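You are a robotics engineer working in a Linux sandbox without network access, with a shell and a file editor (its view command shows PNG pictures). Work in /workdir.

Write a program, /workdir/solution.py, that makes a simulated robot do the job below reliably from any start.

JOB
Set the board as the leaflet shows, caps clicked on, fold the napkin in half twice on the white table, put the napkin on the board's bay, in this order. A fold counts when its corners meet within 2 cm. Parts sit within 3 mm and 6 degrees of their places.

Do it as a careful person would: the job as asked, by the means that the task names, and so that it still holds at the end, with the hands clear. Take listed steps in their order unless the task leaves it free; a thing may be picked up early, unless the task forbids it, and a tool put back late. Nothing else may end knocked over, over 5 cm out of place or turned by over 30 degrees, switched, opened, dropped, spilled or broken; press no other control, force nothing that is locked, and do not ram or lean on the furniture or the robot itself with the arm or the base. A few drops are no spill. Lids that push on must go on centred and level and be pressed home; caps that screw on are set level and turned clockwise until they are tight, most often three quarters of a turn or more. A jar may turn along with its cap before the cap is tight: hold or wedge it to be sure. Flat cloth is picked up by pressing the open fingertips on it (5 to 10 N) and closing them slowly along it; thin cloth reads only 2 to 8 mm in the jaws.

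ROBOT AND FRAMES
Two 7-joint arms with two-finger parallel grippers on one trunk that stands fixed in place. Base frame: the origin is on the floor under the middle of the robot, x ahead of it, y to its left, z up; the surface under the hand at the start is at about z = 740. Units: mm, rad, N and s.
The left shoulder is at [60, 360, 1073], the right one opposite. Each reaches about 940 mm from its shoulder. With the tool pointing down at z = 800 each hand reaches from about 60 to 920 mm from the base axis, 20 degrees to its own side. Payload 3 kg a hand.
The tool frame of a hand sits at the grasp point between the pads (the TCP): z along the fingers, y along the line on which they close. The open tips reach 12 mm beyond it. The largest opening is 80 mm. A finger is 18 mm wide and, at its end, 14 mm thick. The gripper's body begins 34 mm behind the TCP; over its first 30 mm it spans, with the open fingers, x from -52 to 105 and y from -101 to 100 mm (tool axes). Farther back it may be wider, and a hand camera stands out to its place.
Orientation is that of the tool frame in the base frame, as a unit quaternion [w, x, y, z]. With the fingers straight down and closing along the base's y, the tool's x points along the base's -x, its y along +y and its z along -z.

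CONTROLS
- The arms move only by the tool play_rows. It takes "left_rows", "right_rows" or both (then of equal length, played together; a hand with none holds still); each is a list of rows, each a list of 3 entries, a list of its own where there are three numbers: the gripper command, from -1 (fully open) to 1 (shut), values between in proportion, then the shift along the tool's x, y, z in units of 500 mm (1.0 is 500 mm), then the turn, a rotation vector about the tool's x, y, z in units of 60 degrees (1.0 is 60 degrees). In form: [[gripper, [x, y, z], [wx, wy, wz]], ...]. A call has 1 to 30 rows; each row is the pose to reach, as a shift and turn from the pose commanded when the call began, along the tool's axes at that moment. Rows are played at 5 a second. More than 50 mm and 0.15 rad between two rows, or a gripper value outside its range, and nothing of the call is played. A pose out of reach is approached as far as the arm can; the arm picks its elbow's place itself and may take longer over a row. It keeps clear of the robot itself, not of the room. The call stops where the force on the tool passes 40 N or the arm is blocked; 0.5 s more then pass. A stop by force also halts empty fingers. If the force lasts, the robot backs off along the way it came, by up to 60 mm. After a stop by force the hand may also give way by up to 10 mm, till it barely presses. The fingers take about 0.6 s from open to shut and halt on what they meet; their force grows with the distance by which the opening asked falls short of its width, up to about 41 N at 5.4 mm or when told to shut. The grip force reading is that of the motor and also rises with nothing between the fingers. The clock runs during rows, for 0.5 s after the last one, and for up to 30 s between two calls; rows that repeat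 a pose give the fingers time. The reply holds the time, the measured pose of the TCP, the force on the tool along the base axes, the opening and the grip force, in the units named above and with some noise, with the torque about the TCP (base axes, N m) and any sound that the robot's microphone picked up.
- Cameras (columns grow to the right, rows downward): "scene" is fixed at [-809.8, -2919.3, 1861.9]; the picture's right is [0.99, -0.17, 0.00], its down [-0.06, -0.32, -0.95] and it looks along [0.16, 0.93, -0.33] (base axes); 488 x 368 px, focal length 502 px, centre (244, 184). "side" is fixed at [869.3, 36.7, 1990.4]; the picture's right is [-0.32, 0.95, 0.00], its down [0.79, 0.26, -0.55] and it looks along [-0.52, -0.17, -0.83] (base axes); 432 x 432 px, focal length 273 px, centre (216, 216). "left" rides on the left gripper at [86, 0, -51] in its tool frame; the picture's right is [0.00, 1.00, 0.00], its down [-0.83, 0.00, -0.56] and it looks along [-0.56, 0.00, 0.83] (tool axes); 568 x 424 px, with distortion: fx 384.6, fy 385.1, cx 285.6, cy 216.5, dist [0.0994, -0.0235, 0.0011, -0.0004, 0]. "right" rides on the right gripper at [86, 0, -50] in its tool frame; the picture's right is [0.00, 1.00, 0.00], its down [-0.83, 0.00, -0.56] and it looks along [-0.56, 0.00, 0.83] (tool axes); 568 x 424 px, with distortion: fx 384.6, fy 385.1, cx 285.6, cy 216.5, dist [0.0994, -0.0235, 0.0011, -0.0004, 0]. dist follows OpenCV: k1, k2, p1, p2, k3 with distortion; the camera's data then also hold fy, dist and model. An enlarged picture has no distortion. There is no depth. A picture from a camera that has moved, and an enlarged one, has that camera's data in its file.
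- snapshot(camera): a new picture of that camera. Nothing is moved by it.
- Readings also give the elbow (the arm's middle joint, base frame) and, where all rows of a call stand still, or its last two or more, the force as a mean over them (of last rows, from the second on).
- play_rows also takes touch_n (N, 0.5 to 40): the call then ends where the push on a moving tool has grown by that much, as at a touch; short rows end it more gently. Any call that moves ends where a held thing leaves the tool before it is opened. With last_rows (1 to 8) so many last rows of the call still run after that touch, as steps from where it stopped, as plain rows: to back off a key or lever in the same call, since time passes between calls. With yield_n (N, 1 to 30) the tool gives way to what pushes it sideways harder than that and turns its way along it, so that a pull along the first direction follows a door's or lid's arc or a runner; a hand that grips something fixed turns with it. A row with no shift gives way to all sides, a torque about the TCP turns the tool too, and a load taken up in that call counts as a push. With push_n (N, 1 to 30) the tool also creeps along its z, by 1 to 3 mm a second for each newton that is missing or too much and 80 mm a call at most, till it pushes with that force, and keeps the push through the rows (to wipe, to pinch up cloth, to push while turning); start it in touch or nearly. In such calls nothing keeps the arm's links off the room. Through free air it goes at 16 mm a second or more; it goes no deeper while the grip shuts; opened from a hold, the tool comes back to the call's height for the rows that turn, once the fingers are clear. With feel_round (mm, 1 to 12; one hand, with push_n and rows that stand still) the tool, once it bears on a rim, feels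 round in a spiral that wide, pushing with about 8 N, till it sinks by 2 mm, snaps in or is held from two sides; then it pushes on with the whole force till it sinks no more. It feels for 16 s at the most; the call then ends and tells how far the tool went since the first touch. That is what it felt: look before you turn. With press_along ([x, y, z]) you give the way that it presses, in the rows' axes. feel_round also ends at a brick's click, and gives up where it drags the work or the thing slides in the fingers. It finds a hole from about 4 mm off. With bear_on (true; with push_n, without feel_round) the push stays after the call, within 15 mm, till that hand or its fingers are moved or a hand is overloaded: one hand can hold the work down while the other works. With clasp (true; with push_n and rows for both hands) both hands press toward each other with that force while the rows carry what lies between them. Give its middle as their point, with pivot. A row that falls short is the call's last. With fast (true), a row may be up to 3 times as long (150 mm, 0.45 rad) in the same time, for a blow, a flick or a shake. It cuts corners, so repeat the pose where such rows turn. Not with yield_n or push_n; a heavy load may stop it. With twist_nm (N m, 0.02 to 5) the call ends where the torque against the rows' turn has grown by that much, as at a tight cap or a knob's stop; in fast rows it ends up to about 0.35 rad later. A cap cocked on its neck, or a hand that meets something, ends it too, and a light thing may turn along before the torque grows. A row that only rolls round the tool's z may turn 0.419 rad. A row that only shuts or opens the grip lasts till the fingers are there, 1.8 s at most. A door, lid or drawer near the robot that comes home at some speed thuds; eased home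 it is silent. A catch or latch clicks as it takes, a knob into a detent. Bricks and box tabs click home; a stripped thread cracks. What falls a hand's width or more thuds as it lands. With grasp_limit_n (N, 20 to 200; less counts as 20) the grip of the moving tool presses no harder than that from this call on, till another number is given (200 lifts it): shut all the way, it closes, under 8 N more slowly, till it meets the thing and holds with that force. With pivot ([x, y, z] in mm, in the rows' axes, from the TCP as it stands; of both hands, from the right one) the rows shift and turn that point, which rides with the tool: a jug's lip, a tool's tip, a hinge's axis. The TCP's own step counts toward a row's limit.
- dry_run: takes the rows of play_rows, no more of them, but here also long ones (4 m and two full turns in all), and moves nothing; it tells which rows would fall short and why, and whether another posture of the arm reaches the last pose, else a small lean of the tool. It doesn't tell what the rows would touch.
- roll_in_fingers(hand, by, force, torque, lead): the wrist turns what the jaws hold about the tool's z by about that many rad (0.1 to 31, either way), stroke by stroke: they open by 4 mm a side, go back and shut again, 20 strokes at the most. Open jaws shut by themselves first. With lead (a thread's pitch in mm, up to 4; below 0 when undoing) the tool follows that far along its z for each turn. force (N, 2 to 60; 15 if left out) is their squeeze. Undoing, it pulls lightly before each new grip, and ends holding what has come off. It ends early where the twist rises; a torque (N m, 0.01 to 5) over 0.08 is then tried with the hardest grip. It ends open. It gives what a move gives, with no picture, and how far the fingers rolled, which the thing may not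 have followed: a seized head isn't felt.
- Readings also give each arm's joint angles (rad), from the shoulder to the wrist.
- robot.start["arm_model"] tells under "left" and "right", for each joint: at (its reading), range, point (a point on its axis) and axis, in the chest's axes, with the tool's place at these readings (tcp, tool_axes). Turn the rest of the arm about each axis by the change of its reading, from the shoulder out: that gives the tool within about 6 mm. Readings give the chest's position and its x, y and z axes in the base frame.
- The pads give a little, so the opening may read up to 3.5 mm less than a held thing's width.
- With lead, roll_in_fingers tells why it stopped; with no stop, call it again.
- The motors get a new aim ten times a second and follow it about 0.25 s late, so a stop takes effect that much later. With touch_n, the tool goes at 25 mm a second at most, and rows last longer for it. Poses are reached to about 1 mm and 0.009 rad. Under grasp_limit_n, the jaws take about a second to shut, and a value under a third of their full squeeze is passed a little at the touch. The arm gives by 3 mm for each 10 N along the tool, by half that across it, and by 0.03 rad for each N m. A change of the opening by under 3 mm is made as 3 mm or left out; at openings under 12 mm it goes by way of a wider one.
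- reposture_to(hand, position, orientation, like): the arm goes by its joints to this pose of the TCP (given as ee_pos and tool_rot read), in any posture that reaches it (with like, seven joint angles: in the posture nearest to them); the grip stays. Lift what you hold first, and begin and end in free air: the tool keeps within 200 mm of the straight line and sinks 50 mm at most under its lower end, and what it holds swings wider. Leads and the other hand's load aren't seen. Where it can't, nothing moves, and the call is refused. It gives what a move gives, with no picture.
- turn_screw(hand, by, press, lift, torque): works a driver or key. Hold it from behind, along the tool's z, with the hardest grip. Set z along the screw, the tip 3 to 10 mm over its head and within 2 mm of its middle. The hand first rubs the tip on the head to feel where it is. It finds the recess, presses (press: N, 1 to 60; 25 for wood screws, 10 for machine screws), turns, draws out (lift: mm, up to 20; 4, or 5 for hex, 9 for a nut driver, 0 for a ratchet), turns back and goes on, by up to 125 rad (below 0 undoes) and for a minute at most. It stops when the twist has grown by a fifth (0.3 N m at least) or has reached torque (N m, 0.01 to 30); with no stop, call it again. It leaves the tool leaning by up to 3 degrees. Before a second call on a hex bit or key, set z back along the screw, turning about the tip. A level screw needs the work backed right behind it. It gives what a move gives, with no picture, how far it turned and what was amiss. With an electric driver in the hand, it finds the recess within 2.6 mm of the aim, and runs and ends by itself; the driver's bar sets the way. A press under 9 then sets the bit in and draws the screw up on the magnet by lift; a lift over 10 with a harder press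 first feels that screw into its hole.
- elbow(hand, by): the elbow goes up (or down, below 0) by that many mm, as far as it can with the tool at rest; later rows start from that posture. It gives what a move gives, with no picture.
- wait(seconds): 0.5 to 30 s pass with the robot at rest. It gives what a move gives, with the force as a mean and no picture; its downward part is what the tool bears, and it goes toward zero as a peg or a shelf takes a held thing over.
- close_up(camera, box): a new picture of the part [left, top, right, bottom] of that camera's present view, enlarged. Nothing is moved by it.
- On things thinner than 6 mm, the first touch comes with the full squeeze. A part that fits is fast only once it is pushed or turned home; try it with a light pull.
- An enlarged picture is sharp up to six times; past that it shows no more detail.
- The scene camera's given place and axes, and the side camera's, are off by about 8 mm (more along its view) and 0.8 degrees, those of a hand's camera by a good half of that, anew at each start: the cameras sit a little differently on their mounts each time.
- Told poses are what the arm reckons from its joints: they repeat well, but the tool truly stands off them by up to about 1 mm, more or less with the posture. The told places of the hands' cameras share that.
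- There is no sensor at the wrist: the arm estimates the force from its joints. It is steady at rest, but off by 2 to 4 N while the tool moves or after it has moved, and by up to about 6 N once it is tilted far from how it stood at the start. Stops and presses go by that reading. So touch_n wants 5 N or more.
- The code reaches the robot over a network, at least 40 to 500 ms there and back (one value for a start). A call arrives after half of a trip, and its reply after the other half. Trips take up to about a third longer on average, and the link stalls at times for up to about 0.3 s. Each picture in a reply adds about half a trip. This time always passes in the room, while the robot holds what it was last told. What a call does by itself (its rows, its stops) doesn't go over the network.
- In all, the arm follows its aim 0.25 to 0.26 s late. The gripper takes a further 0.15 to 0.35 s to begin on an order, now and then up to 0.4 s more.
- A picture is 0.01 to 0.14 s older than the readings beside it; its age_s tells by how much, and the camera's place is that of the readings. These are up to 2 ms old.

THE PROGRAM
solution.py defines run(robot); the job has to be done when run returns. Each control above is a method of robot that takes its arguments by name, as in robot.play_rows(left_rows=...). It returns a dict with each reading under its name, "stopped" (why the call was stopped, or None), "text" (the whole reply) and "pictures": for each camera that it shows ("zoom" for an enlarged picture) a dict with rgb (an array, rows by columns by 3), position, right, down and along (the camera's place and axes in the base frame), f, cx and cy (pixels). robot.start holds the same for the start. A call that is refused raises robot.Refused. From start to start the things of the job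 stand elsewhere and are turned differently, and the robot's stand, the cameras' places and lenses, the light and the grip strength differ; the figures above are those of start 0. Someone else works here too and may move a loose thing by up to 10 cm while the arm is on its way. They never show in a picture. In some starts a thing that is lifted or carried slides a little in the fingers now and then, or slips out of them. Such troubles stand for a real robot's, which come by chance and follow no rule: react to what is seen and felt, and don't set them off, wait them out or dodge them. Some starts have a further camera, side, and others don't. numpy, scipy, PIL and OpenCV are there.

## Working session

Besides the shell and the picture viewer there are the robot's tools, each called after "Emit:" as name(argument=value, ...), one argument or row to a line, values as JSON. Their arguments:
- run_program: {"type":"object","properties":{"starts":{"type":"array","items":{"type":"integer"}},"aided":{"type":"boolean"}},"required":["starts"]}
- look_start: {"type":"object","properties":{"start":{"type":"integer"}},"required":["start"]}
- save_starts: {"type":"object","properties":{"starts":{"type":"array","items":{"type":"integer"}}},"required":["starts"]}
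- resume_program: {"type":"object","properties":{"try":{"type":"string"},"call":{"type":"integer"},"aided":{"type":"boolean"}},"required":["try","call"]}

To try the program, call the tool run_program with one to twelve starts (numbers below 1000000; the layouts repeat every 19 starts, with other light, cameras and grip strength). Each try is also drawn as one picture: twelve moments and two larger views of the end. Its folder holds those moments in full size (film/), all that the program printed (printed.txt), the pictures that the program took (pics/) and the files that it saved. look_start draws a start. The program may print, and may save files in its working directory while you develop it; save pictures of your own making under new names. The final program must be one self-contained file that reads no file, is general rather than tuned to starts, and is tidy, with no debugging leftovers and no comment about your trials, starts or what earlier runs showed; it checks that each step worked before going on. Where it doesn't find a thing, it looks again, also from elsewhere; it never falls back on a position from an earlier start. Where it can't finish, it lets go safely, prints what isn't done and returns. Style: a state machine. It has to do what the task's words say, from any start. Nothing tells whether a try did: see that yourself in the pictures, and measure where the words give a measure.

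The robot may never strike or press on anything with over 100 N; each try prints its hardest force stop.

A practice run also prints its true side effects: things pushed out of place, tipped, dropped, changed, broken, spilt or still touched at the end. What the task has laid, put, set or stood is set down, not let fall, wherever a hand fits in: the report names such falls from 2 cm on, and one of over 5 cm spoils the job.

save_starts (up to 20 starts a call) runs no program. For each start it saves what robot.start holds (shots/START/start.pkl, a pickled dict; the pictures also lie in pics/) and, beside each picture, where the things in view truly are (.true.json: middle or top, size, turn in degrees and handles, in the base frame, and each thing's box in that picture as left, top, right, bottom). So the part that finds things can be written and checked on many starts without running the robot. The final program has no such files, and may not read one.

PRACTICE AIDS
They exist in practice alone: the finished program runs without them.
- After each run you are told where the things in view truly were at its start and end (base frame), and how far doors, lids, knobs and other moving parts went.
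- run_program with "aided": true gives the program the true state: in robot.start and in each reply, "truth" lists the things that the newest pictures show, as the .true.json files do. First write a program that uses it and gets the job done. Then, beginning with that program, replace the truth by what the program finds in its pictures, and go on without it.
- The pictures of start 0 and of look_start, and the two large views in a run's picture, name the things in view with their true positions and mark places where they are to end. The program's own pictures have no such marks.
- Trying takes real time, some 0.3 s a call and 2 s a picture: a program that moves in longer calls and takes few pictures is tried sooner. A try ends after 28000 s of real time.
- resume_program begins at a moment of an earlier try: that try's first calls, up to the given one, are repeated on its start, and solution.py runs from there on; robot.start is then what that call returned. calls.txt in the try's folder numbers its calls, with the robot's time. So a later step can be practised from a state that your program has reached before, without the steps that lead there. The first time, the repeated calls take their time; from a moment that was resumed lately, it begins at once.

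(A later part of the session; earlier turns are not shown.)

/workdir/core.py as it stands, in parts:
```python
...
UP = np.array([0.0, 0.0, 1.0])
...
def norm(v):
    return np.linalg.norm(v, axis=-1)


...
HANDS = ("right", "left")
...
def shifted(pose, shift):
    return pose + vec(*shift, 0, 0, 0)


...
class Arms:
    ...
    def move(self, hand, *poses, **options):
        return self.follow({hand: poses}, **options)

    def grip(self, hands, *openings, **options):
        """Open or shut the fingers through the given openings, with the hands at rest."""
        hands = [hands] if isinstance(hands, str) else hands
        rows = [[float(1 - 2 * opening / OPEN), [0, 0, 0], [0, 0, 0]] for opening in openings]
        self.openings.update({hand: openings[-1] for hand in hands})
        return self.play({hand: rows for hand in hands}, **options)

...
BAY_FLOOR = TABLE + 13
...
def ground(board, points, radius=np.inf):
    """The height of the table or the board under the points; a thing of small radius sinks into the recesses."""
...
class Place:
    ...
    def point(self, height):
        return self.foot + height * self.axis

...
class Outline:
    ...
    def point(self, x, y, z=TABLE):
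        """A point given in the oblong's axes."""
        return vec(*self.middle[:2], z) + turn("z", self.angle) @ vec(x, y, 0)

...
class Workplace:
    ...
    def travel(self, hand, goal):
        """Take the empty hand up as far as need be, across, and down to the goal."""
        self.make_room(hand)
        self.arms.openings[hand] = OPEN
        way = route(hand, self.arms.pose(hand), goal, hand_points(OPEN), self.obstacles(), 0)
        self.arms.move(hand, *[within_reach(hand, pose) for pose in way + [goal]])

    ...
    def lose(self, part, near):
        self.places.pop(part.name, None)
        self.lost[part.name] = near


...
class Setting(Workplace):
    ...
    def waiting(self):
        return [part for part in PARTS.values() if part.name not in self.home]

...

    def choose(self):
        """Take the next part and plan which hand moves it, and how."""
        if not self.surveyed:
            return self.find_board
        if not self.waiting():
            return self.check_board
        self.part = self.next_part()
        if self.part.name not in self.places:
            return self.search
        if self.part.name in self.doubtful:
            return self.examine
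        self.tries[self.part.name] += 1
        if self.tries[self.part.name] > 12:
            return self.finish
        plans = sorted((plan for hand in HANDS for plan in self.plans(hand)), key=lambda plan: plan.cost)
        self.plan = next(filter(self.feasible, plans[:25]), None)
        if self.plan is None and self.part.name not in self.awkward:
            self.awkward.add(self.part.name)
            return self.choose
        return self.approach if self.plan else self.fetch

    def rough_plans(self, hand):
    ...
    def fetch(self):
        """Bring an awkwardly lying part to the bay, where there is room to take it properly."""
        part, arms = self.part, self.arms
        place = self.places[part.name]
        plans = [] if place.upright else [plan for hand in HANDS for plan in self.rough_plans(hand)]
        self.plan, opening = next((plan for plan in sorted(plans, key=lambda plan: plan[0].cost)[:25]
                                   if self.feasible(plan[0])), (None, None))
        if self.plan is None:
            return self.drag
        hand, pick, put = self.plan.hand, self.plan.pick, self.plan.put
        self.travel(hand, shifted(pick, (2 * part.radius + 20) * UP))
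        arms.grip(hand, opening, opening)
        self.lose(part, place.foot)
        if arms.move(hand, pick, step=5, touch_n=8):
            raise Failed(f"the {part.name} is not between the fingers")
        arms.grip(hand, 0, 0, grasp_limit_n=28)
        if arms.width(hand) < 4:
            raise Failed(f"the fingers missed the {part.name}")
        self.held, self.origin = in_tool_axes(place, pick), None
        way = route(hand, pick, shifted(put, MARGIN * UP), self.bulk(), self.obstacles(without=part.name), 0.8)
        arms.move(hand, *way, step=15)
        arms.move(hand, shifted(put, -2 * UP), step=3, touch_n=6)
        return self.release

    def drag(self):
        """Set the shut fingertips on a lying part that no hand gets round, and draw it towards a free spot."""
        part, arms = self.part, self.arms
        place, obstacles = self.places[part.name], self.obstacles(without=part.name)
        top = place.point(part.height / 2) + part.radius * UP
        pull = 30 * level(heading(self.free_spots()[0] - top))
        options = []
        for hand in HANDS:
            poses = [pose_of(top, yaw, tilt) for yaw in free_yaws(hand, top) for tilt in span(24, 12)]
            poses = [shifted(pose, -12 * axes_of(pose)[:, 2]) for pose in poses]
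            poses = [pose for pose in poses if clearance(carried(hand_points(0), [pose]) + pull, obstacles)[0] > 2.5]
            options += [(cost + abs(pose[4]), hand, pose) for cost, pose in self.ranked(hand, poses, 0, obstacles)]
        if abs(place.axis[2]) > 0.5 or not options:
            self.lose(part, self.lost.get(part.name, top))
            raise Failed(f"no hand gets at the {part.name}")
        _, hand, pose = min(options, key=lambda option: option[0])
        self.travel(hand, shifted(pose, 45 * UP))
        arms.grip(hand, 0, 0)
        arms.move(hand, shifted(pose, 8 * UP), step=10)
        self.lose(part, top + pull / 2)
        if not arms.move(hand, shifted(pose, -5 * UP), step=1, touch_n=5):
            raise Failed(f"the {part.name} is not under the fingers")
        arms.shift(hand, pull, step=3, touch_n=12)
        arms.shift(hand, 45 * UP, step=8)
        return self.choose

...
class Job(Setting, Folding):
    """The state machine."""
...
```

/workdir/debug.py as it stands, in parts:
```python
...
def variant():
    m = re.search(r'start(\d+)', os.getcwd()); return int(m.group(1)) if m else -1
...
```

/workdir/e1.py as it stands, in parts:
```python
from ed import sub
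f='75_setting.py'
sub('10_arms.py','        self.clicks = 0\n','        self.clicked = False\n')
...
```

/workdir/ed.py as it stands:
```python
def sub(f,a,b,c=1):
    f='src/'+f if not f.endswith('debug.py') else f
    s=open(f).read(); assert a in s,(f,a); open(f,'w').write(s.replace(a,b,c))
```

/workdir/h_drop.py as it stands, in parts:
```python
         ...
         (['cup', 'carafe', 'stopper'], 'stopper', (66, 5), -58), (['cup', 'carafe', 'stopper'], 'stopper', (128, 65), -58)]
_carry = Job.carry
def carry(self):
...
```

Emit:
run_program(
  starts=[1216,1217,1218,1219,1220,1221,1222,1223],
  aided=true,
)

```text
start 1216: the program ran to its end; ended at 291 s after 154 calls; force stops 7, the hardest at 40 N; side effects: none; picture: runs/058_start1216/film.png
truly, at the start (base frame, mm): small martini glass middle [675.0, 222.0, 796.0], turned 63.0 degrees; copper cup middle [652.0, -3.0, 761.0], turned 176.0 degrees; olive dish middle [451.0, -311.0, 753.0], turned 174.0 degrees; vermouth atomiser middle [384.0, -330.0, 778.0], turned -99.0 degrees; small carafe middle [777.0, -339.0, 784.0], turned -33.0 degrees; carafe stopper middle [765.0, 179.0, 752.0], turned 30.0 degrees; atomiser cap middle [721.0, -190.0, 752.0], turned -12.0 degrees; napkin middle [478.0, 105.0, 740.0], its own corners [[345.0, 241.0, 741.0], [341.0, -19.0, 742.0], [604.0, -26.0, 741.0], [608.0, 234.0, 741.0]], 100% lying open; white table top [675.0, 410.0, 740.0], turned 90.0 degrees; board's bay top [450.0, -160.0, 753.0], turned -90.0 degrees; small holder middle [660.0, 104.0, 746.0], turned -90.0 degrees; martini board middle [515.0, -160.0, 751.0], turned -90.0 degrees; lemon bitters bottle middle [525.0, -495.0, 792.0], turned 12.0 degrees; plum bitters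 bottle middle [607.0, -495.0, 792.0], turned 12.0 degrees; orange dasher middle [464.0, -520.0, 772.0], turned 90.0 degrees; orange bitters bottle middle [690.0, -495.0, 792.0], turned 0.0 degrees
truly, at the end (base frame, mm): small martini glass middle [675.0, 222.0, 796.0], turned 63.0 degrees; copper cup middle [652.0, -3.0, 761.0], turned 176.0 degrees; olive dish middle [451.0, -311.0, 753.0], turned 174.0 degrees; vermouth atomiser middle [573.0, -234.0, 791.0], turned -89.0 degrees; small carafe middle [777.0, -339.0, 784.0], turned -33.0 degrees; atomiser cap middle [517.0, -239.0, 763.0], turned -84.0 degrees; napkin middle [478.0, 105.0, 740.0], its own corners [[345.0, 241.0, 741.0], [341.0, -19.0, 742.0], [604.0, -26.0, 741.0], [608.0, 234.0, 741.0]], 100% lying open; white table top [675.0, 410.0, 740.0], turned 90.0 degrees; board's bay top [450.0, -160.0, 753.0], turned -90.0 degrees; green dasher middle [464.0, -570.0, 772.0], turned 90.0 degrees; purple dasher middle [464.0, -620.0, 772.0], turned 90.0 degrees; red dust cap middle [412.0, -570.0, 757.0], turned 90.0 degrees; orange dasher middle [464.0, -520.0, 772.0], turned 90.0 degrees; yellow dust cap middle [412.0, -620.0, 757.0], turned 90.0 degrees; blue dust cap middle [412.0, -520.0, 757.0], turned 90.0 degrees; lemon bitters bottle middle [525.0, -495.0, 792.0], turned 12.0 degrees
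carry: dropped cap
fetch: the arm met something (stopped in row 23 (right hand): the force on the tool passed its limit at 40 N (the readings are from after the stop); the commanded pose is now the measured one)
fetch: the arm met something (stopped in row 5 (right hand): the force on the tool passed its limit at 40 N (the readings are from after the stop); the commanded pose is now the measured one)
fetch: the arm met something (stopped in row 5 (right hand): the force on the tool passed its limit at 40 N (the readings are from after the stop); the commanded pose is now the measured one)
fetch: the arm met something (stopped in row 5 (right hand): the force on the tool passed its limit at 40 N (the readings are from after the stop); the commanded pose is now the measured one)
fetch: the arm met something (stopped in row 5 (right hand): the force on the tool passed its limit at 40 N (the readings are from after the stop); the commanded pose is now the measured one)
fetch: the arm met something (stopped in row 5 (right hand): the force on the tool passed its limit at 40 N (the readings are from after the stop); the commanded pose is now the measured one)
fetch: the arm met something (stopped in row 5 (right hand): the force on the tool passed its limit at 40 N (the readings are from after the stop); the commanded pose is now the measured one)
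Not done: cap, napkin.

start 1217: the program ran to its end; ended at 293 s after 152 calls; force stops 7, the hardest at 40 N; side effects: none; picture: runs/058_start1217/film.png
truly, at the start (base frame, mm): small martini glass middle [709.0, 279.0, 796.0], turned 79.0 degrees; copper cup middle [762.0, 52.0, 761.0], turned 104.0 degrees; olive dish middle [568.0, -259.0, 753.0], turned -177.0 degrees; vermouth atomiser middle [781.0, -254.0, 778.0], turned -109.0 degrees; small carafe middle [774.0, -190.0, 784.0], turned -75.0 degrees; carafe stopper middle [772.0, 239.0, 752.0], turned 61.0 degrees; napkin middle [528.0, 155.0, 740.0], its own corners [[395.0, 291.0, 741.0], [391.0, 31.0, 742.0], [654.0, 24.0, 741.0], [658.0, 284.0, 741.0]], 100% lying open; white table top [725.0, 460.0, 740.0], turned 90.0 degrees; board's bay top [500.0, -110.0, 753.0], turned -90.0 degrees; purple dust cap middle [462.0, -620.0, 757.0], turned 90.0 degrees; orange dust cap middle [462.0, -670.0, 757.0], turned 90.0 degrees; yellow dust cap middle [462.0, -570.0, 757.0], turned 90.0 degrees; red dasher middle [514.0, -620.0, 772.0], turned 90.0 degrees; blue dasher middle [514.0, -670.0, 772.0], turned 90.0 degrees; dasher holder middle [488.0, -595.0, 747.0], turned -90.0 degrees; purple dasher middle [514.0, -570.0, 772.0], turned 90.0 degrees
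truly, at the end (base frame, mm): small martini glass middle [709.0, 279.0, 796.0], turned 79.0 degrees; copper cup middle [762.0, 52.0, 761.0], turned 104.0 degrees; olive dish middle [568.0, -259.0, 753.0], turned -177.0 degrees; vermouth atomiser middle [624.0, -184.0, 791.0], turned -145.0 degrees; small carafe middle [774.0, -190.0, 784.0], turned -75.0 degrees; atomiser cap middle [568.0, -193.0, 763.0], turned -79.0 degrees; napkin middle [528.0, 155.0, 740.0], its own corners [[395.0, 291.0, 741.0], [391.0, 31.0, 742.0], [654.0, 24.0, 741.0], [658.0, 284.0, 741.0]], 100% lying open; white table top [725.0, 460.0, 740.0], turned 90.0 degrees; board's bay top [500.0, -110.0, 753.0], turned -90.0 degrees; yellow dust cap middle [462.0, -570.0, 757.0], turned 90.0 degrees; purple dust cap middle [462.0, -620.0, 757.0], turned 90.0 degrees; purple dasher middle [514.0, -570.0, 772.0], turned 90.0 degrees; red dust cap middle [462.0, -520.0, 757.0], turned 90.0 degrees; red dasher middle [514.0, -620.0, 772.0], turned 90.0 degrees; green dasher middle [514.0, -520.0, 772.0], turned 90.0 degrees; orange dust cap middle [462.0, -670.0, 757.0], turned 90.0 degrees
carry: dropped cap
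fetch: the arm met something (stopped in row 19 (right hand): the force on the tool passed its limit at 40 N (the readings are from after the stop); the commanded pose is now the measured one)
fetch: the arm met something (stopped in row 5 (right hand): the force on the tool passed its limit at 40 N (the readings are from after the stop); the commanded pose is now the measured one)
fetch: the arm met something (stopped in row 5 (right hand): the force on the tool passed its limit at 40 N (the readings are from after the stop); the commanded pose is now the measured one)
fetch: the arm met something (stopped in row 5 (right hand): the force on the tool passed its limit at 40 N (the readings are from after the stop); the commanded pose is now the measured one)
fetch: the arm met something (stopped in row 5 (right hand): the force on the tool passed its limit at 40 N (the readings are from after the stop); the commanded pose is now the measured one)
fetch: the arm met something (stopped in row 5 (right hand): the force on the tool passed its limit at 40 N (the readings are from after the stop); the commanded pose is now the measured one)
fetch: the arm met something (stopped in row 5 (right hand): the force on the tool passed its limit at 40 N (the readings are from after the stop); the commanded pose is now the measured one)
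Not done: cap, napkin.

start 1218: the program ran to its end; ended at 511 s after 260 calls; force stops 0; side effects: none; picture: runs/058_start1218/film.png
truly, at the start (base frame, mm): small martini glass middle [785.0, 134.0, 796.0], turned -175.0 degrees; copper cup middle [778.0, -26.0, 761.0], turned 86.0 degrees; olive dish middle [707.0, -414.0, 753.0], turned -30.0 degrees; vermouth atomiser middle [626.0, -387.0, 778.0], turned -37.0 degrees; small carafe middle [775.0, -312.0, 784.0], turned -162.0 degrees; carafe stopper middle [762.0, -199.0, 752.0], turned -86.0 degrees; atomiser cap middle [632.0, -71.0, 752.0], turned -122.0 degrees; napkin middle [508.0, 109.0, 740.0], its own corners [[383.0, 253.0, 741.0], [364.0, -6.0, 742.0], [626.0, -30.0, 741.0], [645.0, 230.0, 741.0]], 100% lying open; white table top [725.0, 360.0, 740.0], turned 90.0 degrees; board's bay top [500.0, -210.0, 753.0], turned -90.0 degrees; small holder middle [710.0, 54.0, 746.0], turned -90.0 degrees; martini board middle [565.0, -210.0, 751.0], turned -90.0 degrees; lemon bitters bottle middle [575.0, -545.0, 792.0], turned 12.0 degrees; orange dasher middle [514.0, -570.0, 772.0], turned 90.0 degrees; plum bitters bottle middle [657.0, -545.0, 792.0], turned 12.0 degrees; orange bitters bottle middle [740.0, -545.0, 792.0], turned 0.0 degrees
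truly, at the end (base frame, mm): small martini glass middle [785.0, 134.0, 796.0], turned -175.0 degrees; copper cup middle [778.0, -26.0, 761.0], turned 86.0 degrees; olive dish middle [630.0, -203.0, 766.0], turned 50.0 degrees; vermouth atomiser middle [623.0, -282.0, 791.0], turned -27.0 degrees; small carafe middle [775.0, -312.0, 784.0], turned -162.0 degrees; carafe stopper middle [762.0, -199.0, 752.0], turned -86.0 degrees; atomiser cap middle [623.0, -282.0, 824.0], turned -172.0 degrees; napkin middle [508.0, 109.0, 740.0], its own corners [[383.0, 253.0, 741.0], [364.0, -6.0, 742.0], [626.0, -30.0, 741.0], [645.0, 230.0, 741.0]], 100% lying open; white table top [725.0, 360.0, 740.0], turned 90.0 degrees; board's bay top [500.0, -208.0, 753.0], turned -90.0 degrees; blue dust cap middle [462.0, -570.0, 757.0], turned 90.0 degrees; red dust cap middle [462.0, -620.0, 757.0], turned 90.0 degrees; orange dasher middle [514.0, -570.0, 772.0], turned 90.0 degrees; green dasher middle [514.0, -620.0, 772.0], turned 90.0 degrees; yellow dust cap middle [462.0, -670.0, 757.0], turned 90.0 degrees; purple dasher middle [514.0, -670.0, 772.0], turned 90.0 degrees
carry: dropped cap
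grasp: the cap is not under the fingers
Not done: napkin.

start 1219: the program ran to its end; ended at 327 s after 174 calls; force stops 0; side effects: none; picture: runs/058_start1219/film.png
truly, at the start (base frame, mm): small martini glass middle [855.0, 405.0, 796.0], turned -81.0 degrees; copper cup middle [835.0, 103.0, 761.0], turned 161.0 degrees; olive dish middle [632.0, -213.0, 753.0], turned -172.0 degrees; vermouth atomiser middle [541.0, -228.0, 778.0], turned -148.0 degrees; small carafe middle [847.0, -214.0, 784.0], turned 24.0 degrees; carafe stopper middle [716.0, 207.0, 753.0], turned -82.0 degrees; atomiser cap middle [866.0, -131.0, 752.0], turned -118.0 degrees; napkin middle [628.0, 205.0, 740.0], its own corners [[495.0, 341.0, 741.0], [491.0, 81.0, 742.0], [754.0, 74.0, 741.0], [758.0, 334.0, 741.0]], 100% lying open; white table top [825.0, 510.0, 740.0], turned 90.0 degrees; board's bay top [600.0, -60.0, 753.0], turned -90.0 degrees; martini board middle [665.0, -60.0, 751.0], turned -90.0 degrees; blue dust cap middle [562.0, -420.0, 757.0], turned 90.0 degrees; orange dasher middle [614.0, -420.0, 772.0], turned 90.0 degrees; lemon bitters bottle middle [675.0, -395.0, 792.0], turned 12.0 degrees; green dasher middle [614.0, -470.0, 772.0], turned 90.0 degrees; small holder middle [810.0, 204.0, 746.0], turned -90.0 degrees
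truly, at the end (base frame, mm): small martini glass middle [855.0, 405.0, 796.0], turned -81.0 degrees; copper cup middle [835.0, 103.0, 761.0], turned 161.0 degrees; olive dish middle [731.0, -55.0, 766.0], turned 173.0 degrees; vermouth atomiser middle [723.0, -134.0, 791.0], turned -146.0 degrees; small carafe middle [847.0, -214.0, 784.0], turned 24.0 degrees; carafe stopper middle [716.0, 207.0, 753.0], turned -82.0 degrees; napkin middle [628.0, 205.0, 740.0], its own corners [[495.0, 341.0, 741.0], [491.0, 81.0, 742.0], [754.0, 74.0, 741.0], [758.0, 334.0, 741.0]], 100% lying open; white table top [825.0, 510.0, 740.0], turned 90.0 degrees; board's bay top [600.0, -60.0, 753.0], turned -90.0 degrees; purple dust cap middle [562.0, -570.0, 757.0], turned 90.0 degrees; orange dust cap middle [562.0, -620.0, 757.0], turned 90.0 degrees; yellow dust cap middle [562.0, -520.0, 757.0], turned 90.0 degrees; red dust cap middle [562.0, -470.0, 757.0], turned 90.0 degrees; red dasher middle [614.0, -570.0, 772.0], turned 90.0 degrees; blue dasher middle [614.0, -620.0, 772.0], turned 90.0 degrees; dasher holder middle [588.0, -545.0, 747.0], turned -90.0 degrees
carry: the right hand cannot reach its goal
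Not done: napkin.

start 1220: the program ran to its end; ended at 523 s after 253 calls; force stops 0; side effects: none; picture: runs/058_start1220/film.png
truly, at the start (base frame, mm): small martini glass middle [794.0, 380.0, 796.0], turned -77.0 degrees; copper cup middle [833.0, 134.0, 761.0], turned 65.0 degrees; olive dish middle [677.0, -332.0, 753.0], turned -16.0 degrees; vermouth atomiser middle [440.0, -304.0, 778.0], turned 8.0 degrees; small carafe middle [494.0, -256.0, 784.0], turned 173.0 degrees; carafe stopper middle [669.0, 131.0, 753.0], turned -117.0 degrees; atomiser cap middle [617.0, 114.0, 753.0], turned -172.0 degrees; napkin middle [578.0, 155.0, 740.0], its own corners [[445.0, 291.0, 741.0], [441.0, 31.0, 742.0], [704.0, 24.0, 741.0], [708.0, 284.0, 741.0]], 100% lying open; white table top [775.0, 460.0, 740.0], turned 90.0 degrees; board's bay top [550.0, -110.0, 753.0], turned -90.0 degrees; small holder middle [760.0, 154.0, 746.0], turned -90.0 degrees; martini board middle [615.0, -110.0, 751.0], turned -90.0 degrees; lemon bitters bottle middle [625.0, -445.0, 792.0], turned 12.0 degrees; plum bitters bottle middle [707.0, -445.0, 792.0], turned 12.0 degrees; orange bitters bottle middle [790.0, -445.0, 792.0], turned 0.0 degrees; green t-shirt middle [604.0, 651.0, 753.0], its own corners (two of the hem, then the upper outer ends) [[798.0, 426.0, 742.0], [799.0, 847.0, 741.0], [479.0, 905.0, 752.0], [494.0, 418.0, 776.0]], the middle of its top edge [467.0, 662.0, 743.0], 45% lying open
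truly, at the end (base frame, mm): small martini glass middle [739.0, -45.0, 809.0], turned -108.0 degrees; copper cup middle [833.0, 134.0, 761.0], turned 65.0 degrees; olive dish middle [681.0, -106.0, 766.0], turned 59.0 degrees; vermouth atomiser middle [673.0, -183.0, 791.0], turned 22.0 degrees; small carafe middle [494.0, -256.0, 784.0], turned 173.0 degrees; atomiser cap middle [673.0, -183.0, 823.0], turned 103.0 degrees; napkin middle [578.0, 155.0, 740.0], its own corners [[445.0, 291.0, 741.0], [441.0, 31.0, 742.0], [704.0, 24.0, 741.0], [707.0, 284.0, 741.0]], 100% lying open; white table top [775.0, 460.0, 740.0], turned 90.0 degrees; board's bay top [550.0, -110.0, 753.0], turned -90.0 degrees; yellow dust cap middle [512.0, -570.0, 757.0], turned 90.0 degrees; purple dust cap middle [512.0, -620.0, 757.0], turned 90.0 degrees; red dust cap middle [512.0, -520.0, 757.0], turned 90.0 degrees; orange dust cap middle [512.0, -670.0, 757.0], turned 90.0 degrees; purple dasher middle [564.0, -570.0, 772.0], turned 90.0 degrees; red dasher middle [564.0, -620.0, 772.0], turned 90.0 degrees; blue dust cap middle [512.0, -470.0, 757.0], turned 90.0 degrees
carry: dropped cap
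Not done: napkin.

start 1221: the program ran to its end; ended at 319 s after 140 calls; force stops 0; side effects: none; picture: runs/058_start1221/film.png
truly, at the start (base frame, mm): small martini glass middle [817.0, 171.0, 796.0], turned 115.0 degrees; copper cup middle [769.0, -1.0, 761.0], turned -139.0 degrees; olive dish middle [547.0, -333.0, 753.0], turned -118.0 degrees; vermouth atomiser middle [438.0, -355.0, 778.0], turned -178.0 degrees; small carafe middle [777.0, -99.0, 784.0], turned 155.0 degrees; carafe stopper middle [727.0, 289.0, 752.0], turned 71.0 degrees; atomiser cap middle [782.0, 162.0, 752.0], turned 30.0 degrees; napkin middle [517.0, 113.0, 740.0], its own corners [[362.0, 224.0, 741.0], [402.0, -32.0, 742.0], [662.0, 5.0, 741.0], [622.0, 262.0, 741.0]], 100% lying open; white table top [725.0, 410.0, 740.0], turned 90.0 degrees; board's bay top [500.0, -160.0, 753.0], turned -90.0 degrees; martini board middle [565.0, -160.0, 751.0], turned -90.0 degrees; lemon bitters bottle middle [575.0, -495.0, 792.0], turned 12.0 degrees; plum bitters bottle middle [657.0, -495.0, 792.0], turned 12.0 degrees; small holder middle [717.0, 124.0, 746.0], turned -83.0 degrees; orange bitters bottle middle [740.0, -495.0, 792.0], turned 0.0 degrees; dasher holder middle [488.0, -645.0, 747.0], turned -90.0 degrees
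truly, at the end (base frame, mm): small martini glass middle [817.0, 171.0, 796.0], turned 115.0 degrees; copper cup middle [769.0, -1.0, 761.0], turned -139.0 degrees; olive dish middle [547.0, -333.0, 753.0], turned -118.0 degrees; vermouth atomiser middle [622.0, -234.0, 791.0], turned -165.0 degrees; small carafe middle [777.0, -99.0, 784.0], turned 155.0 degrees; carafe stopper middle [727.0, 289.0, 752.0], turned 71.0 degrees; atomiser cap middle [782.0, 162.0, 752.0], turned 30.0 degrees; napkin middle [517.0, 113.0, 740.0], its own corners [[362.0, 224.0, 741.0], [402.0, -32.0, 742.0], [662.0, 5.0, 741.0], [622.0, 262.0, 741.0]], 100% lying open; white table top [725.0, 410.0, 740.0], turned 90.0 degrees; board's bay top [500.0, -160.0, 753.0], turned -90.0 degrees; red dust cap middle [462.0, -570.0, 757.0], turned 90.0 degrees; yellow dust cap middle [462.0, -620.0, 757.0], turned 90.0 degrees; green dasher middle [514.0, -570.0, 772.0], turned 90.0 degrees; blue dust cap middle [462.0, -520.0, 757.0], turned 90.0 degrees; purple dasher middle [514.0, -620.0, 772.0], turned 90.0 degrees; orange dasher middle [514.0, -520.0, 772.0], turned 90.0 degrees
drag: no hand gets at the cap
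drag: no hand gets at the cap
drag: no hand gets at the cap
drag: no hand gets at the cap
Not done: cap, napkin.

start 1222: the program ran to its end; ended at 474 s after 246 calls; force stops 0; side effects: none; picture: runs/058_start1222/film.png
truly, at the start (base frame, mm): small martini glass middle [814.0, 234.0, 796.0], turned 113.0 degrees; copper cup middle [731.0, -46.0, 761.0], turned 79.0 degrees; olive dish middle [473.0, -387.0, 753.0], turned 62.0 degrees; vermouth atomiser middle [561.0, -405.0, 778.0], turned 94.0 degrees; small carafe middle [714.0, -374.0, 784.0], turned -126.0 degrees; carafe stopper middle [737.0, 184.0, 752.0], turned 158.0 degrees; atomiser cap middle [798.0, 13.0, 752.0], turned -44.0 degrees; napkin middle [521.0, 96.0, 740.0], its own corners [[396.0, 239.0, 741.0], [377.0, -20.0, 742.0], [639.0, -42.0, 741.0], [658.0, 217.0, 741.0]], 100% lying open; white table top [725.0, 360.0, 740.0], turned 90.0 degrees; board's bay top [500.0, -210.0, 753.0], turned -90.0 degrees; martini board middle [565.0, -210.0, 751.0], turned -90.0 degrees; lemon bitters bottle middle [575.0, -545.0, 792.0], turned 12.0 degrees; plum bitters bottle middle [657.0, -545.0, 792.0], turned 12.0 degrees; small holder middle [710.0, 54.0, 746.0], turned -90.0 degrees; orange bitters bottle middle [740.0, -545.0, 792.0], turned 0.0 degrees; dasher holder middle [488.0, -695.0, 747.0], turned -90.0 degrees
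truly, at the end (base frame, mm): small martini glass middle [814.0, 234.0, 796.0], turned 113.0 degrees; copper cup middle [690.0, -272.0, 774.0], turned 0.0 degrees; olive dish middle [473.0, -387.0, 753.0], turned 62.0 degrees; vermouth atomiser middle [561.0, -405.0, 778.0], turned 94.0 degrees; small carafe middle [689.0, -271.0, 801.0], turned -117.0 degrees; carafe stopper middle [689.0, -271.0, 846.0], turned -60.0 degrees; atomiser cap middle [798.0, 13.0, 752.0], turned -44.0 degrees; napkin middle [521.0, 96.0, 740.0], its own corners [[396.0, 239.0, 741.0], [377.0, -20.0, 742.0], [639.0, -42.0, 741.0], [658.0, 217.0, 741.0]], 100% lying open; white table top [725.0, 360.0, 740.0], turned 90.0 degrees; board's bay top [500.0, -210.0, 753.0], turned -90.0 degrees; blue dust cap middle [462.0, -570.0, 757.0], turned 90.0 degrees; red dust cap middle [462.0, -620.0, 757.0], turned 90.0 degrees; orange dasher middle [514.0, -570.0, 772.0], turned 90.0 degrees; green dasher middle [514.0, -620.0, 772.0], turned 90.0 degrees; yellow dust cap middle [462.0, -670.0, 757.0], turned 90.0 degrees; purple dasher middle [514.0, -670.0, 772.0], turned 90.0 degrees
carry: dropped stopper
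Not done: napkin.

start 1223: the program ran to its end; ended at 443 s after 198 calls; force stops 0; side effects: none; picture: runs/058_start1223/film.png
truly, at the start (base frame, mm): small martini glass middle [716.0, 170.0, 796.0], turned 74.0 degrees; copper cup middle [680.0, 8.0, 761.0], turned 87.0 degrees; olive dish middle [425.0, -388.0, 753.0], turned -1.0 degrees; vermouth atomiser middle [556.0, -375.0, 778.0], turned 139.0 degrees; small carafe middle [633.0, -384.0, 784.0], turned -142.0 degrees; napkin middle [406.0, 64.0, 740.0], its own corners [[285.0, 212.0, 741.0], [259.0, -47.0, 742.0], [520.0, -77.0, 741.0], [546.0, 182.0, 741.0]], 100% lying open; white table top [625.0, 360.0, 740.0], turned 90.0 degrees; board's bay top [400.0, -210.0, 753.0], turned -90.0 degrees; martini board middle [465.0, -210.0, 751.0], turned -90.0 degrees; small holder middle [603.0, 88.0, 746.0], turned -77.0 degrees; lemon bitters bottle middle [475.0, -545.0, 792.0], turned 12.0 degrees; plum bitters bottle middle [557.0, -545.0, 792.0], turned 12.0 degrees; leaflet middle [841.0, -189.0, 873.0], turned -93.0 degrees; orange bitters bottle middle [640.0, -545.0, 792.0], turned 0.0 degrees
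truly, at the end (base frame, mm): small martini glass middle [716.0, 170.0, 796.0], turned 74.0 degrees; copper cup middle [590.0, -271.0, 774.0], turned 110.0 degrees; olive dish middle [425.0, -388.0, 753.0], turned -1.0 degrees; vermouth atomiser middle [550.0, -385.0, 779.0], turned 151.0 degrees; small carafe middle [557.0, -355.0, 760.0], turned 72.0 degrees; carafe stopper middle [531.0, 210.0, 752.0], turned 172.0 degrees; atomiser cap middle [588.0, 165.0, 750.0], turned -163.0 degrees; napkin middle [406.0, 64.0, 740.0], its own corners [[285.0, 212.0, 741.0], [259.0, -47.0, 742.0], [520.0, -77.0, 741.0], [546.0, 182.0, 741.0]], 100% lying open; white table top [625.0, 360.0, 740.0], turned 90.0 degrees; board's bay top [400.0, -210.0, 753.0], turned -90.0 degrees; lemon bitters bottle middle [475.0, -545.0, 792.0], turned 12.0 degrees; orange dasher middle [414.0, -570.0, 772.0], turned 90.0 degrees; green dasher middle [414.0, -620.0, 772.0], turned 90.0 degrees; blue dust cap middle [362.0, -570.0, 757.0], turned 90.0 degrees; purple dasher middle [414.0, -670.0, 772.0], turned 90.0 degrees; red dust cap middle [362.0, -620.0, 757.0], turned 90.0 degrees
carry: it slipped out of the fingers
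drag: no hand gets at the carafe
drag: no hand gets at the carafe
search: the carafe is nowhere to be seen
Not done: carafe, stopper, napkin.
```

```bash
cd /workdir; awk '/DROP/{p=1} p' runs/058_start1216/log.txt | grep -v "^  t=.*\[2\]" | cut -c1-200 | sed -n 10,24p; echo; awk '/slipped/{p=1} p' runs/058_start1223/log.txt | grep -E "^(NOTE|FAIL|STATE (search|examine|fetch|drag))|SHOT.*examine" | cut -c1-180 | head -24; echo; grep -B8 -A3 "FAIL" runs/058_start1219/log.txt | cut -c1-220 | tail -14; grep -E "STATE (drag|fetch)" runs/058_start12{18,20,22}/log.txt
```

```text
NOTE scan cap 0.32 [ 517.9 -240.4  763.4] [-1.  -0.1  0. ] 0.31 [ 517.4 -240.4  763.4] [1.  0.1 0. ] 0.30 [ 517.5 -240.6  763.4] [1.  0.1 0. ]
STATE examine cap t=205 real=340
  t=212.3 [9]  r [420.2, -580.5, 1039.9] F=[0.3, -0.1, 0.7] T=[-0.13, 0.07, -0.05] w=79.7 gf=0.0
  t=217.9 [24]  l [485.5, -198.7, 887.3] F=[-0.1, -0.4, -0.7] T=[0.03, 0.01, 0.09] w=79.9 gf=0.0
  SHOT 29 left examine [517.0, -239.0, 763.0] tilt 88
  t=222.6 [13]  l [497.9, -246.3, 880.2] F=[-0.4, -0.1, 0.5] T=[0.03, 0.02, -0.14] w=79.9 gf=0.0
  SHOT 30 left examine [517.0, -239.0, 763.0] tilt 88
NOTE scan cap 0.35 [ 517.2 -239.   763.4] [-1.  -0.1  0. ] 0.34 [ 517.1 -238.9  763.4] [-1.  -0.1  0. ] 0.33 [ 516.9 -239.2  763.4] [1.  0.1 0. ]
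NOTE scan_seat cap 0.09 [ 557.3 -237.   823.5] [ 0.  -0.5  0.8] 0.08 [ 567.2 -236.5  822.6] [ 0.4 -0.8  0.5]
STATE choose cap t=224 real=379
STATE choose cap t=224 real=380
  t=239.6 [24]  l [421.8, 580.9, 1037.5] F=[-0.3, 0.6, -1.0] T=[0.07, -0.05, -0.11] w=79.9 gf=0.0
  t=241.6 [0] {'hand': 'left', 'position': [420.0, 580.0, 1040.0], 'orientation': [0.0, 0.0, 1.0, 0.0], 'like': [0, -0.3, 0, 2.5, 0, 1, 0]} l [420.1, 580.0, 1040.0] F=[0.4, 0.6, -1.0] T=[0.03, 0.05, -
  t=247.1 [23]  r [518.0, -238.0, 836.0] F=[0.3, -0.6, 3.8] T=[-0.08, -0.08, 0.05] w=79.6 gf=0.1 STOP stopped in row 23 (right hand): the force on the tool passed its limit at 40 N (the readings are f
STATE recover cap t=247 real=411

FAIL carry Dropped('it slipped out of the fingers') 
STATE search carafe t=185 real=297
NOTE scan_seat carafe 0.00 [ 579.3 -288.   801.6] [-0.3 -0.5  0.8] 0.00 [ 589.5 -259.9  801.6] [-0.1  0.2  1. ]
NOTE scan carafe 0.22 [ 556.4 -352.5  760.3] [-1.   0.3  0. ] 0.15 [ 597.  -365.9  760.3] [ 0.9 -0.3  0. ] 0.11 [ 580.2 -362.5  784. ] [0. 0. 1.]
STATE examine carafe t=193 real=326
  SHOT 27 right examine [557.0, -355.0, 760.0] tilt 90
  SHOT 28 right examine [557.0, -355.0, 760.0] tilt 90
NOTE scan carafe 0.23 [ 557.5 -353.5  760.3] [-0.9  0.3  0. ] 0.15 [ 596.6 -366.4  760.3] [ 1.  -0.3  0. ] 0.11 [ 595.1 -358.3  760.3] [ 0. -1.  0.]
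STATE drag carafe t=217 real=375
FAIL drag Failed('no hand gets at the carafe') 
STATE search carafe t=217 real=378
NOTE scan_seat carafe 0.00 [ 596.7 -269.2  802.1] [ 0. -0.  1.] 0.00 [ 576.5 -284.6  807.4] [-0.3 -0.2  0.9]
NOTE scan carafe 0.21 [ 556.8 -352.7  760.3] [-1.   0.3  0. ] 0.15 [ 593.3 -365.2  760.3] [ 0.9 -0.3  0. ] 0.11 [ 575.9 -360.   784. ] [0. 0. 1.]
NOTE scan carafe 0.21 [ 556.5 -353.6  760.3] [-0.9  0.3  0. ] 0.15 [ 594.5 -365.2  760.3] [ 1.  -0.3  0. ] 0.14 [ 559.4 -383.1  784. ] [0. 0. 1.]
NOTE scan carafe 0.27 [ 556.5 -352.8  760.3] [-0.9  0.3  0. ] 0.15 [ 576.6 -358.9  784. ] [0. 0. 1.] 0.14 [ 595.6 -365.8  760.3] [ 0.9 -0.3  0. ]
STATE examine carafe t=280 real=486
  SHOT 35 right examine [557.0, -355.0, 760.0] tilt 90
  SHOT 36 right examine [557.0, -355.0, 760.0] tilt 90
NOTE scan carafe 0.23 [ 556.8 -353.5  760.3] [-0.9  0.3  0. ] 0.16 [ 594.6 -364.7  760.3] [ 1.  -0.3  0. ] 0.12 [ 591.3 -350.   760.3] [0.7 0.7 0. ]
STATE drag carafe t=296 real=516
FAIL drag Failed('no hand gets at the carafe') 
STATE search carafe t=296 real=517
NOTE scan_seat carafe 0.00 [ 597.3 -269.3  805.5] [0. 0. 1.] 0.00 [ 574.  -260.2  806.3] [-0.2  0.3  0.9]
NOTE scan carafe 0.22 [ 556.7 -352.7  760.3] [-1.   0.3  0. ] 0.14 [ 597.1 -365.9  760.3] [ 0.9 -0.3  0. ] 0.12 [ 556.8 -335.6  760.3] [1. 0. 0.]
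```

```bash
cd /workdir; python - <<'E'
from ed import sub
sub('75_setting.py', '''        self.travel(hand, shifted(pick, (2 * part.radius + 20) * UP))
        arms.grip(hand, opening, opening)
''', '''        self.travel(hand, shifted(pick, 90 * UP))
        arms.grip(hand, opening, opening)
''')
sub('75_setting.py', '''        self.travel(hand, shifted(pose, 45 * UP))
        arms.grip(hand, 0, 0)
        arms.move(hand, shifted(pose, 8 * UP), step=10)
        self.lose(''', '''        self.travel(hand, shifted(pose, 90 * UP))
        arms.grip(hand, 0, 0)
        arms.move(hand, shifted(pose, 8 * UP), step=10)
        self.lose(''')
sub('75_setting.py', '''    def choose(self):
''', '''    def best_plan(self):
        plans = sorted((plan for hand in HANDS for plan in self.plans(hand)), key=lambda plan: plan.cost)
        return next(filter(self.feasible, plans[:25]), None)

    def choose(self):
''')
sub('75_setting.py', '''        plans = sorted((plan for hand in HANDS for plan in self.plans(hand)), key=lambda plan: plan.cost)
        self.plan = next(filter(self.feasible, plans[:25]), None)
        if self.plan is None and self.part.name not in self.awkward:
            self.awkward.add(self.part.name)
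            return self.choose
        return self.approach if self.plan else self.fetch
''', '''        self.plan = self.best_plan()
        if self.plan is None and self.part.name not in self.awkward:
            self.awkward.add(self.part.name)
            self.plan = self.best_plan()
        return self.approach if self.plan else self.make_way

    def make_way(self):
        """If another loose part is close to the one that no hand gets at, set that aside first."""
        blocked = self.part
        middle = self.places[blocked.name].point(blocked.height / 2)
        for part in self.waiting():
            foot = self.places[part.name].foot
            if part is not blocked and norm((foot - middle)[:2]) < 120 and ground(self.board, foot) != BAY_FLOOR:
                self.part = part
                if part.name in self.doubtful:
                    return self.examine
                self.plan = self.best_plan()
                if self.plan:
                    return self.approach
        self.part = blocked
        return self.fetch
''')
s=open('/workdir/h_drop.py').read()
a=s.index('CASES'); b=s.index('_carry =')
s=s[:a]+'''CASES = [(['atomiser', 'cap'], 'cap', (14, -80), -58), (['atomiser', 'cap'], 'cap', (2, -80), -58), None, None,
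         (['atomiser', 'cap'], 'cap', (4, -80), -58), (['glass', 'atomiser', 'cap'], 'cap', (2, -80), -58),
         None, (['cup', 'carafe', 'atomiser'], '', 0, None)]
_rough = Job.rough_plans
def rough_plans(self, hand):
    return [] if variant() % 8 in (4, 5) else _rough(self, hand)
Job.rough_plans = rough_plans
'''+s[b:]
open('/workdir/h_drop.py','w').write(s)
E
./build.sh h_drop.py; awk 'length>120' core.py
```

```text
(no output)
```

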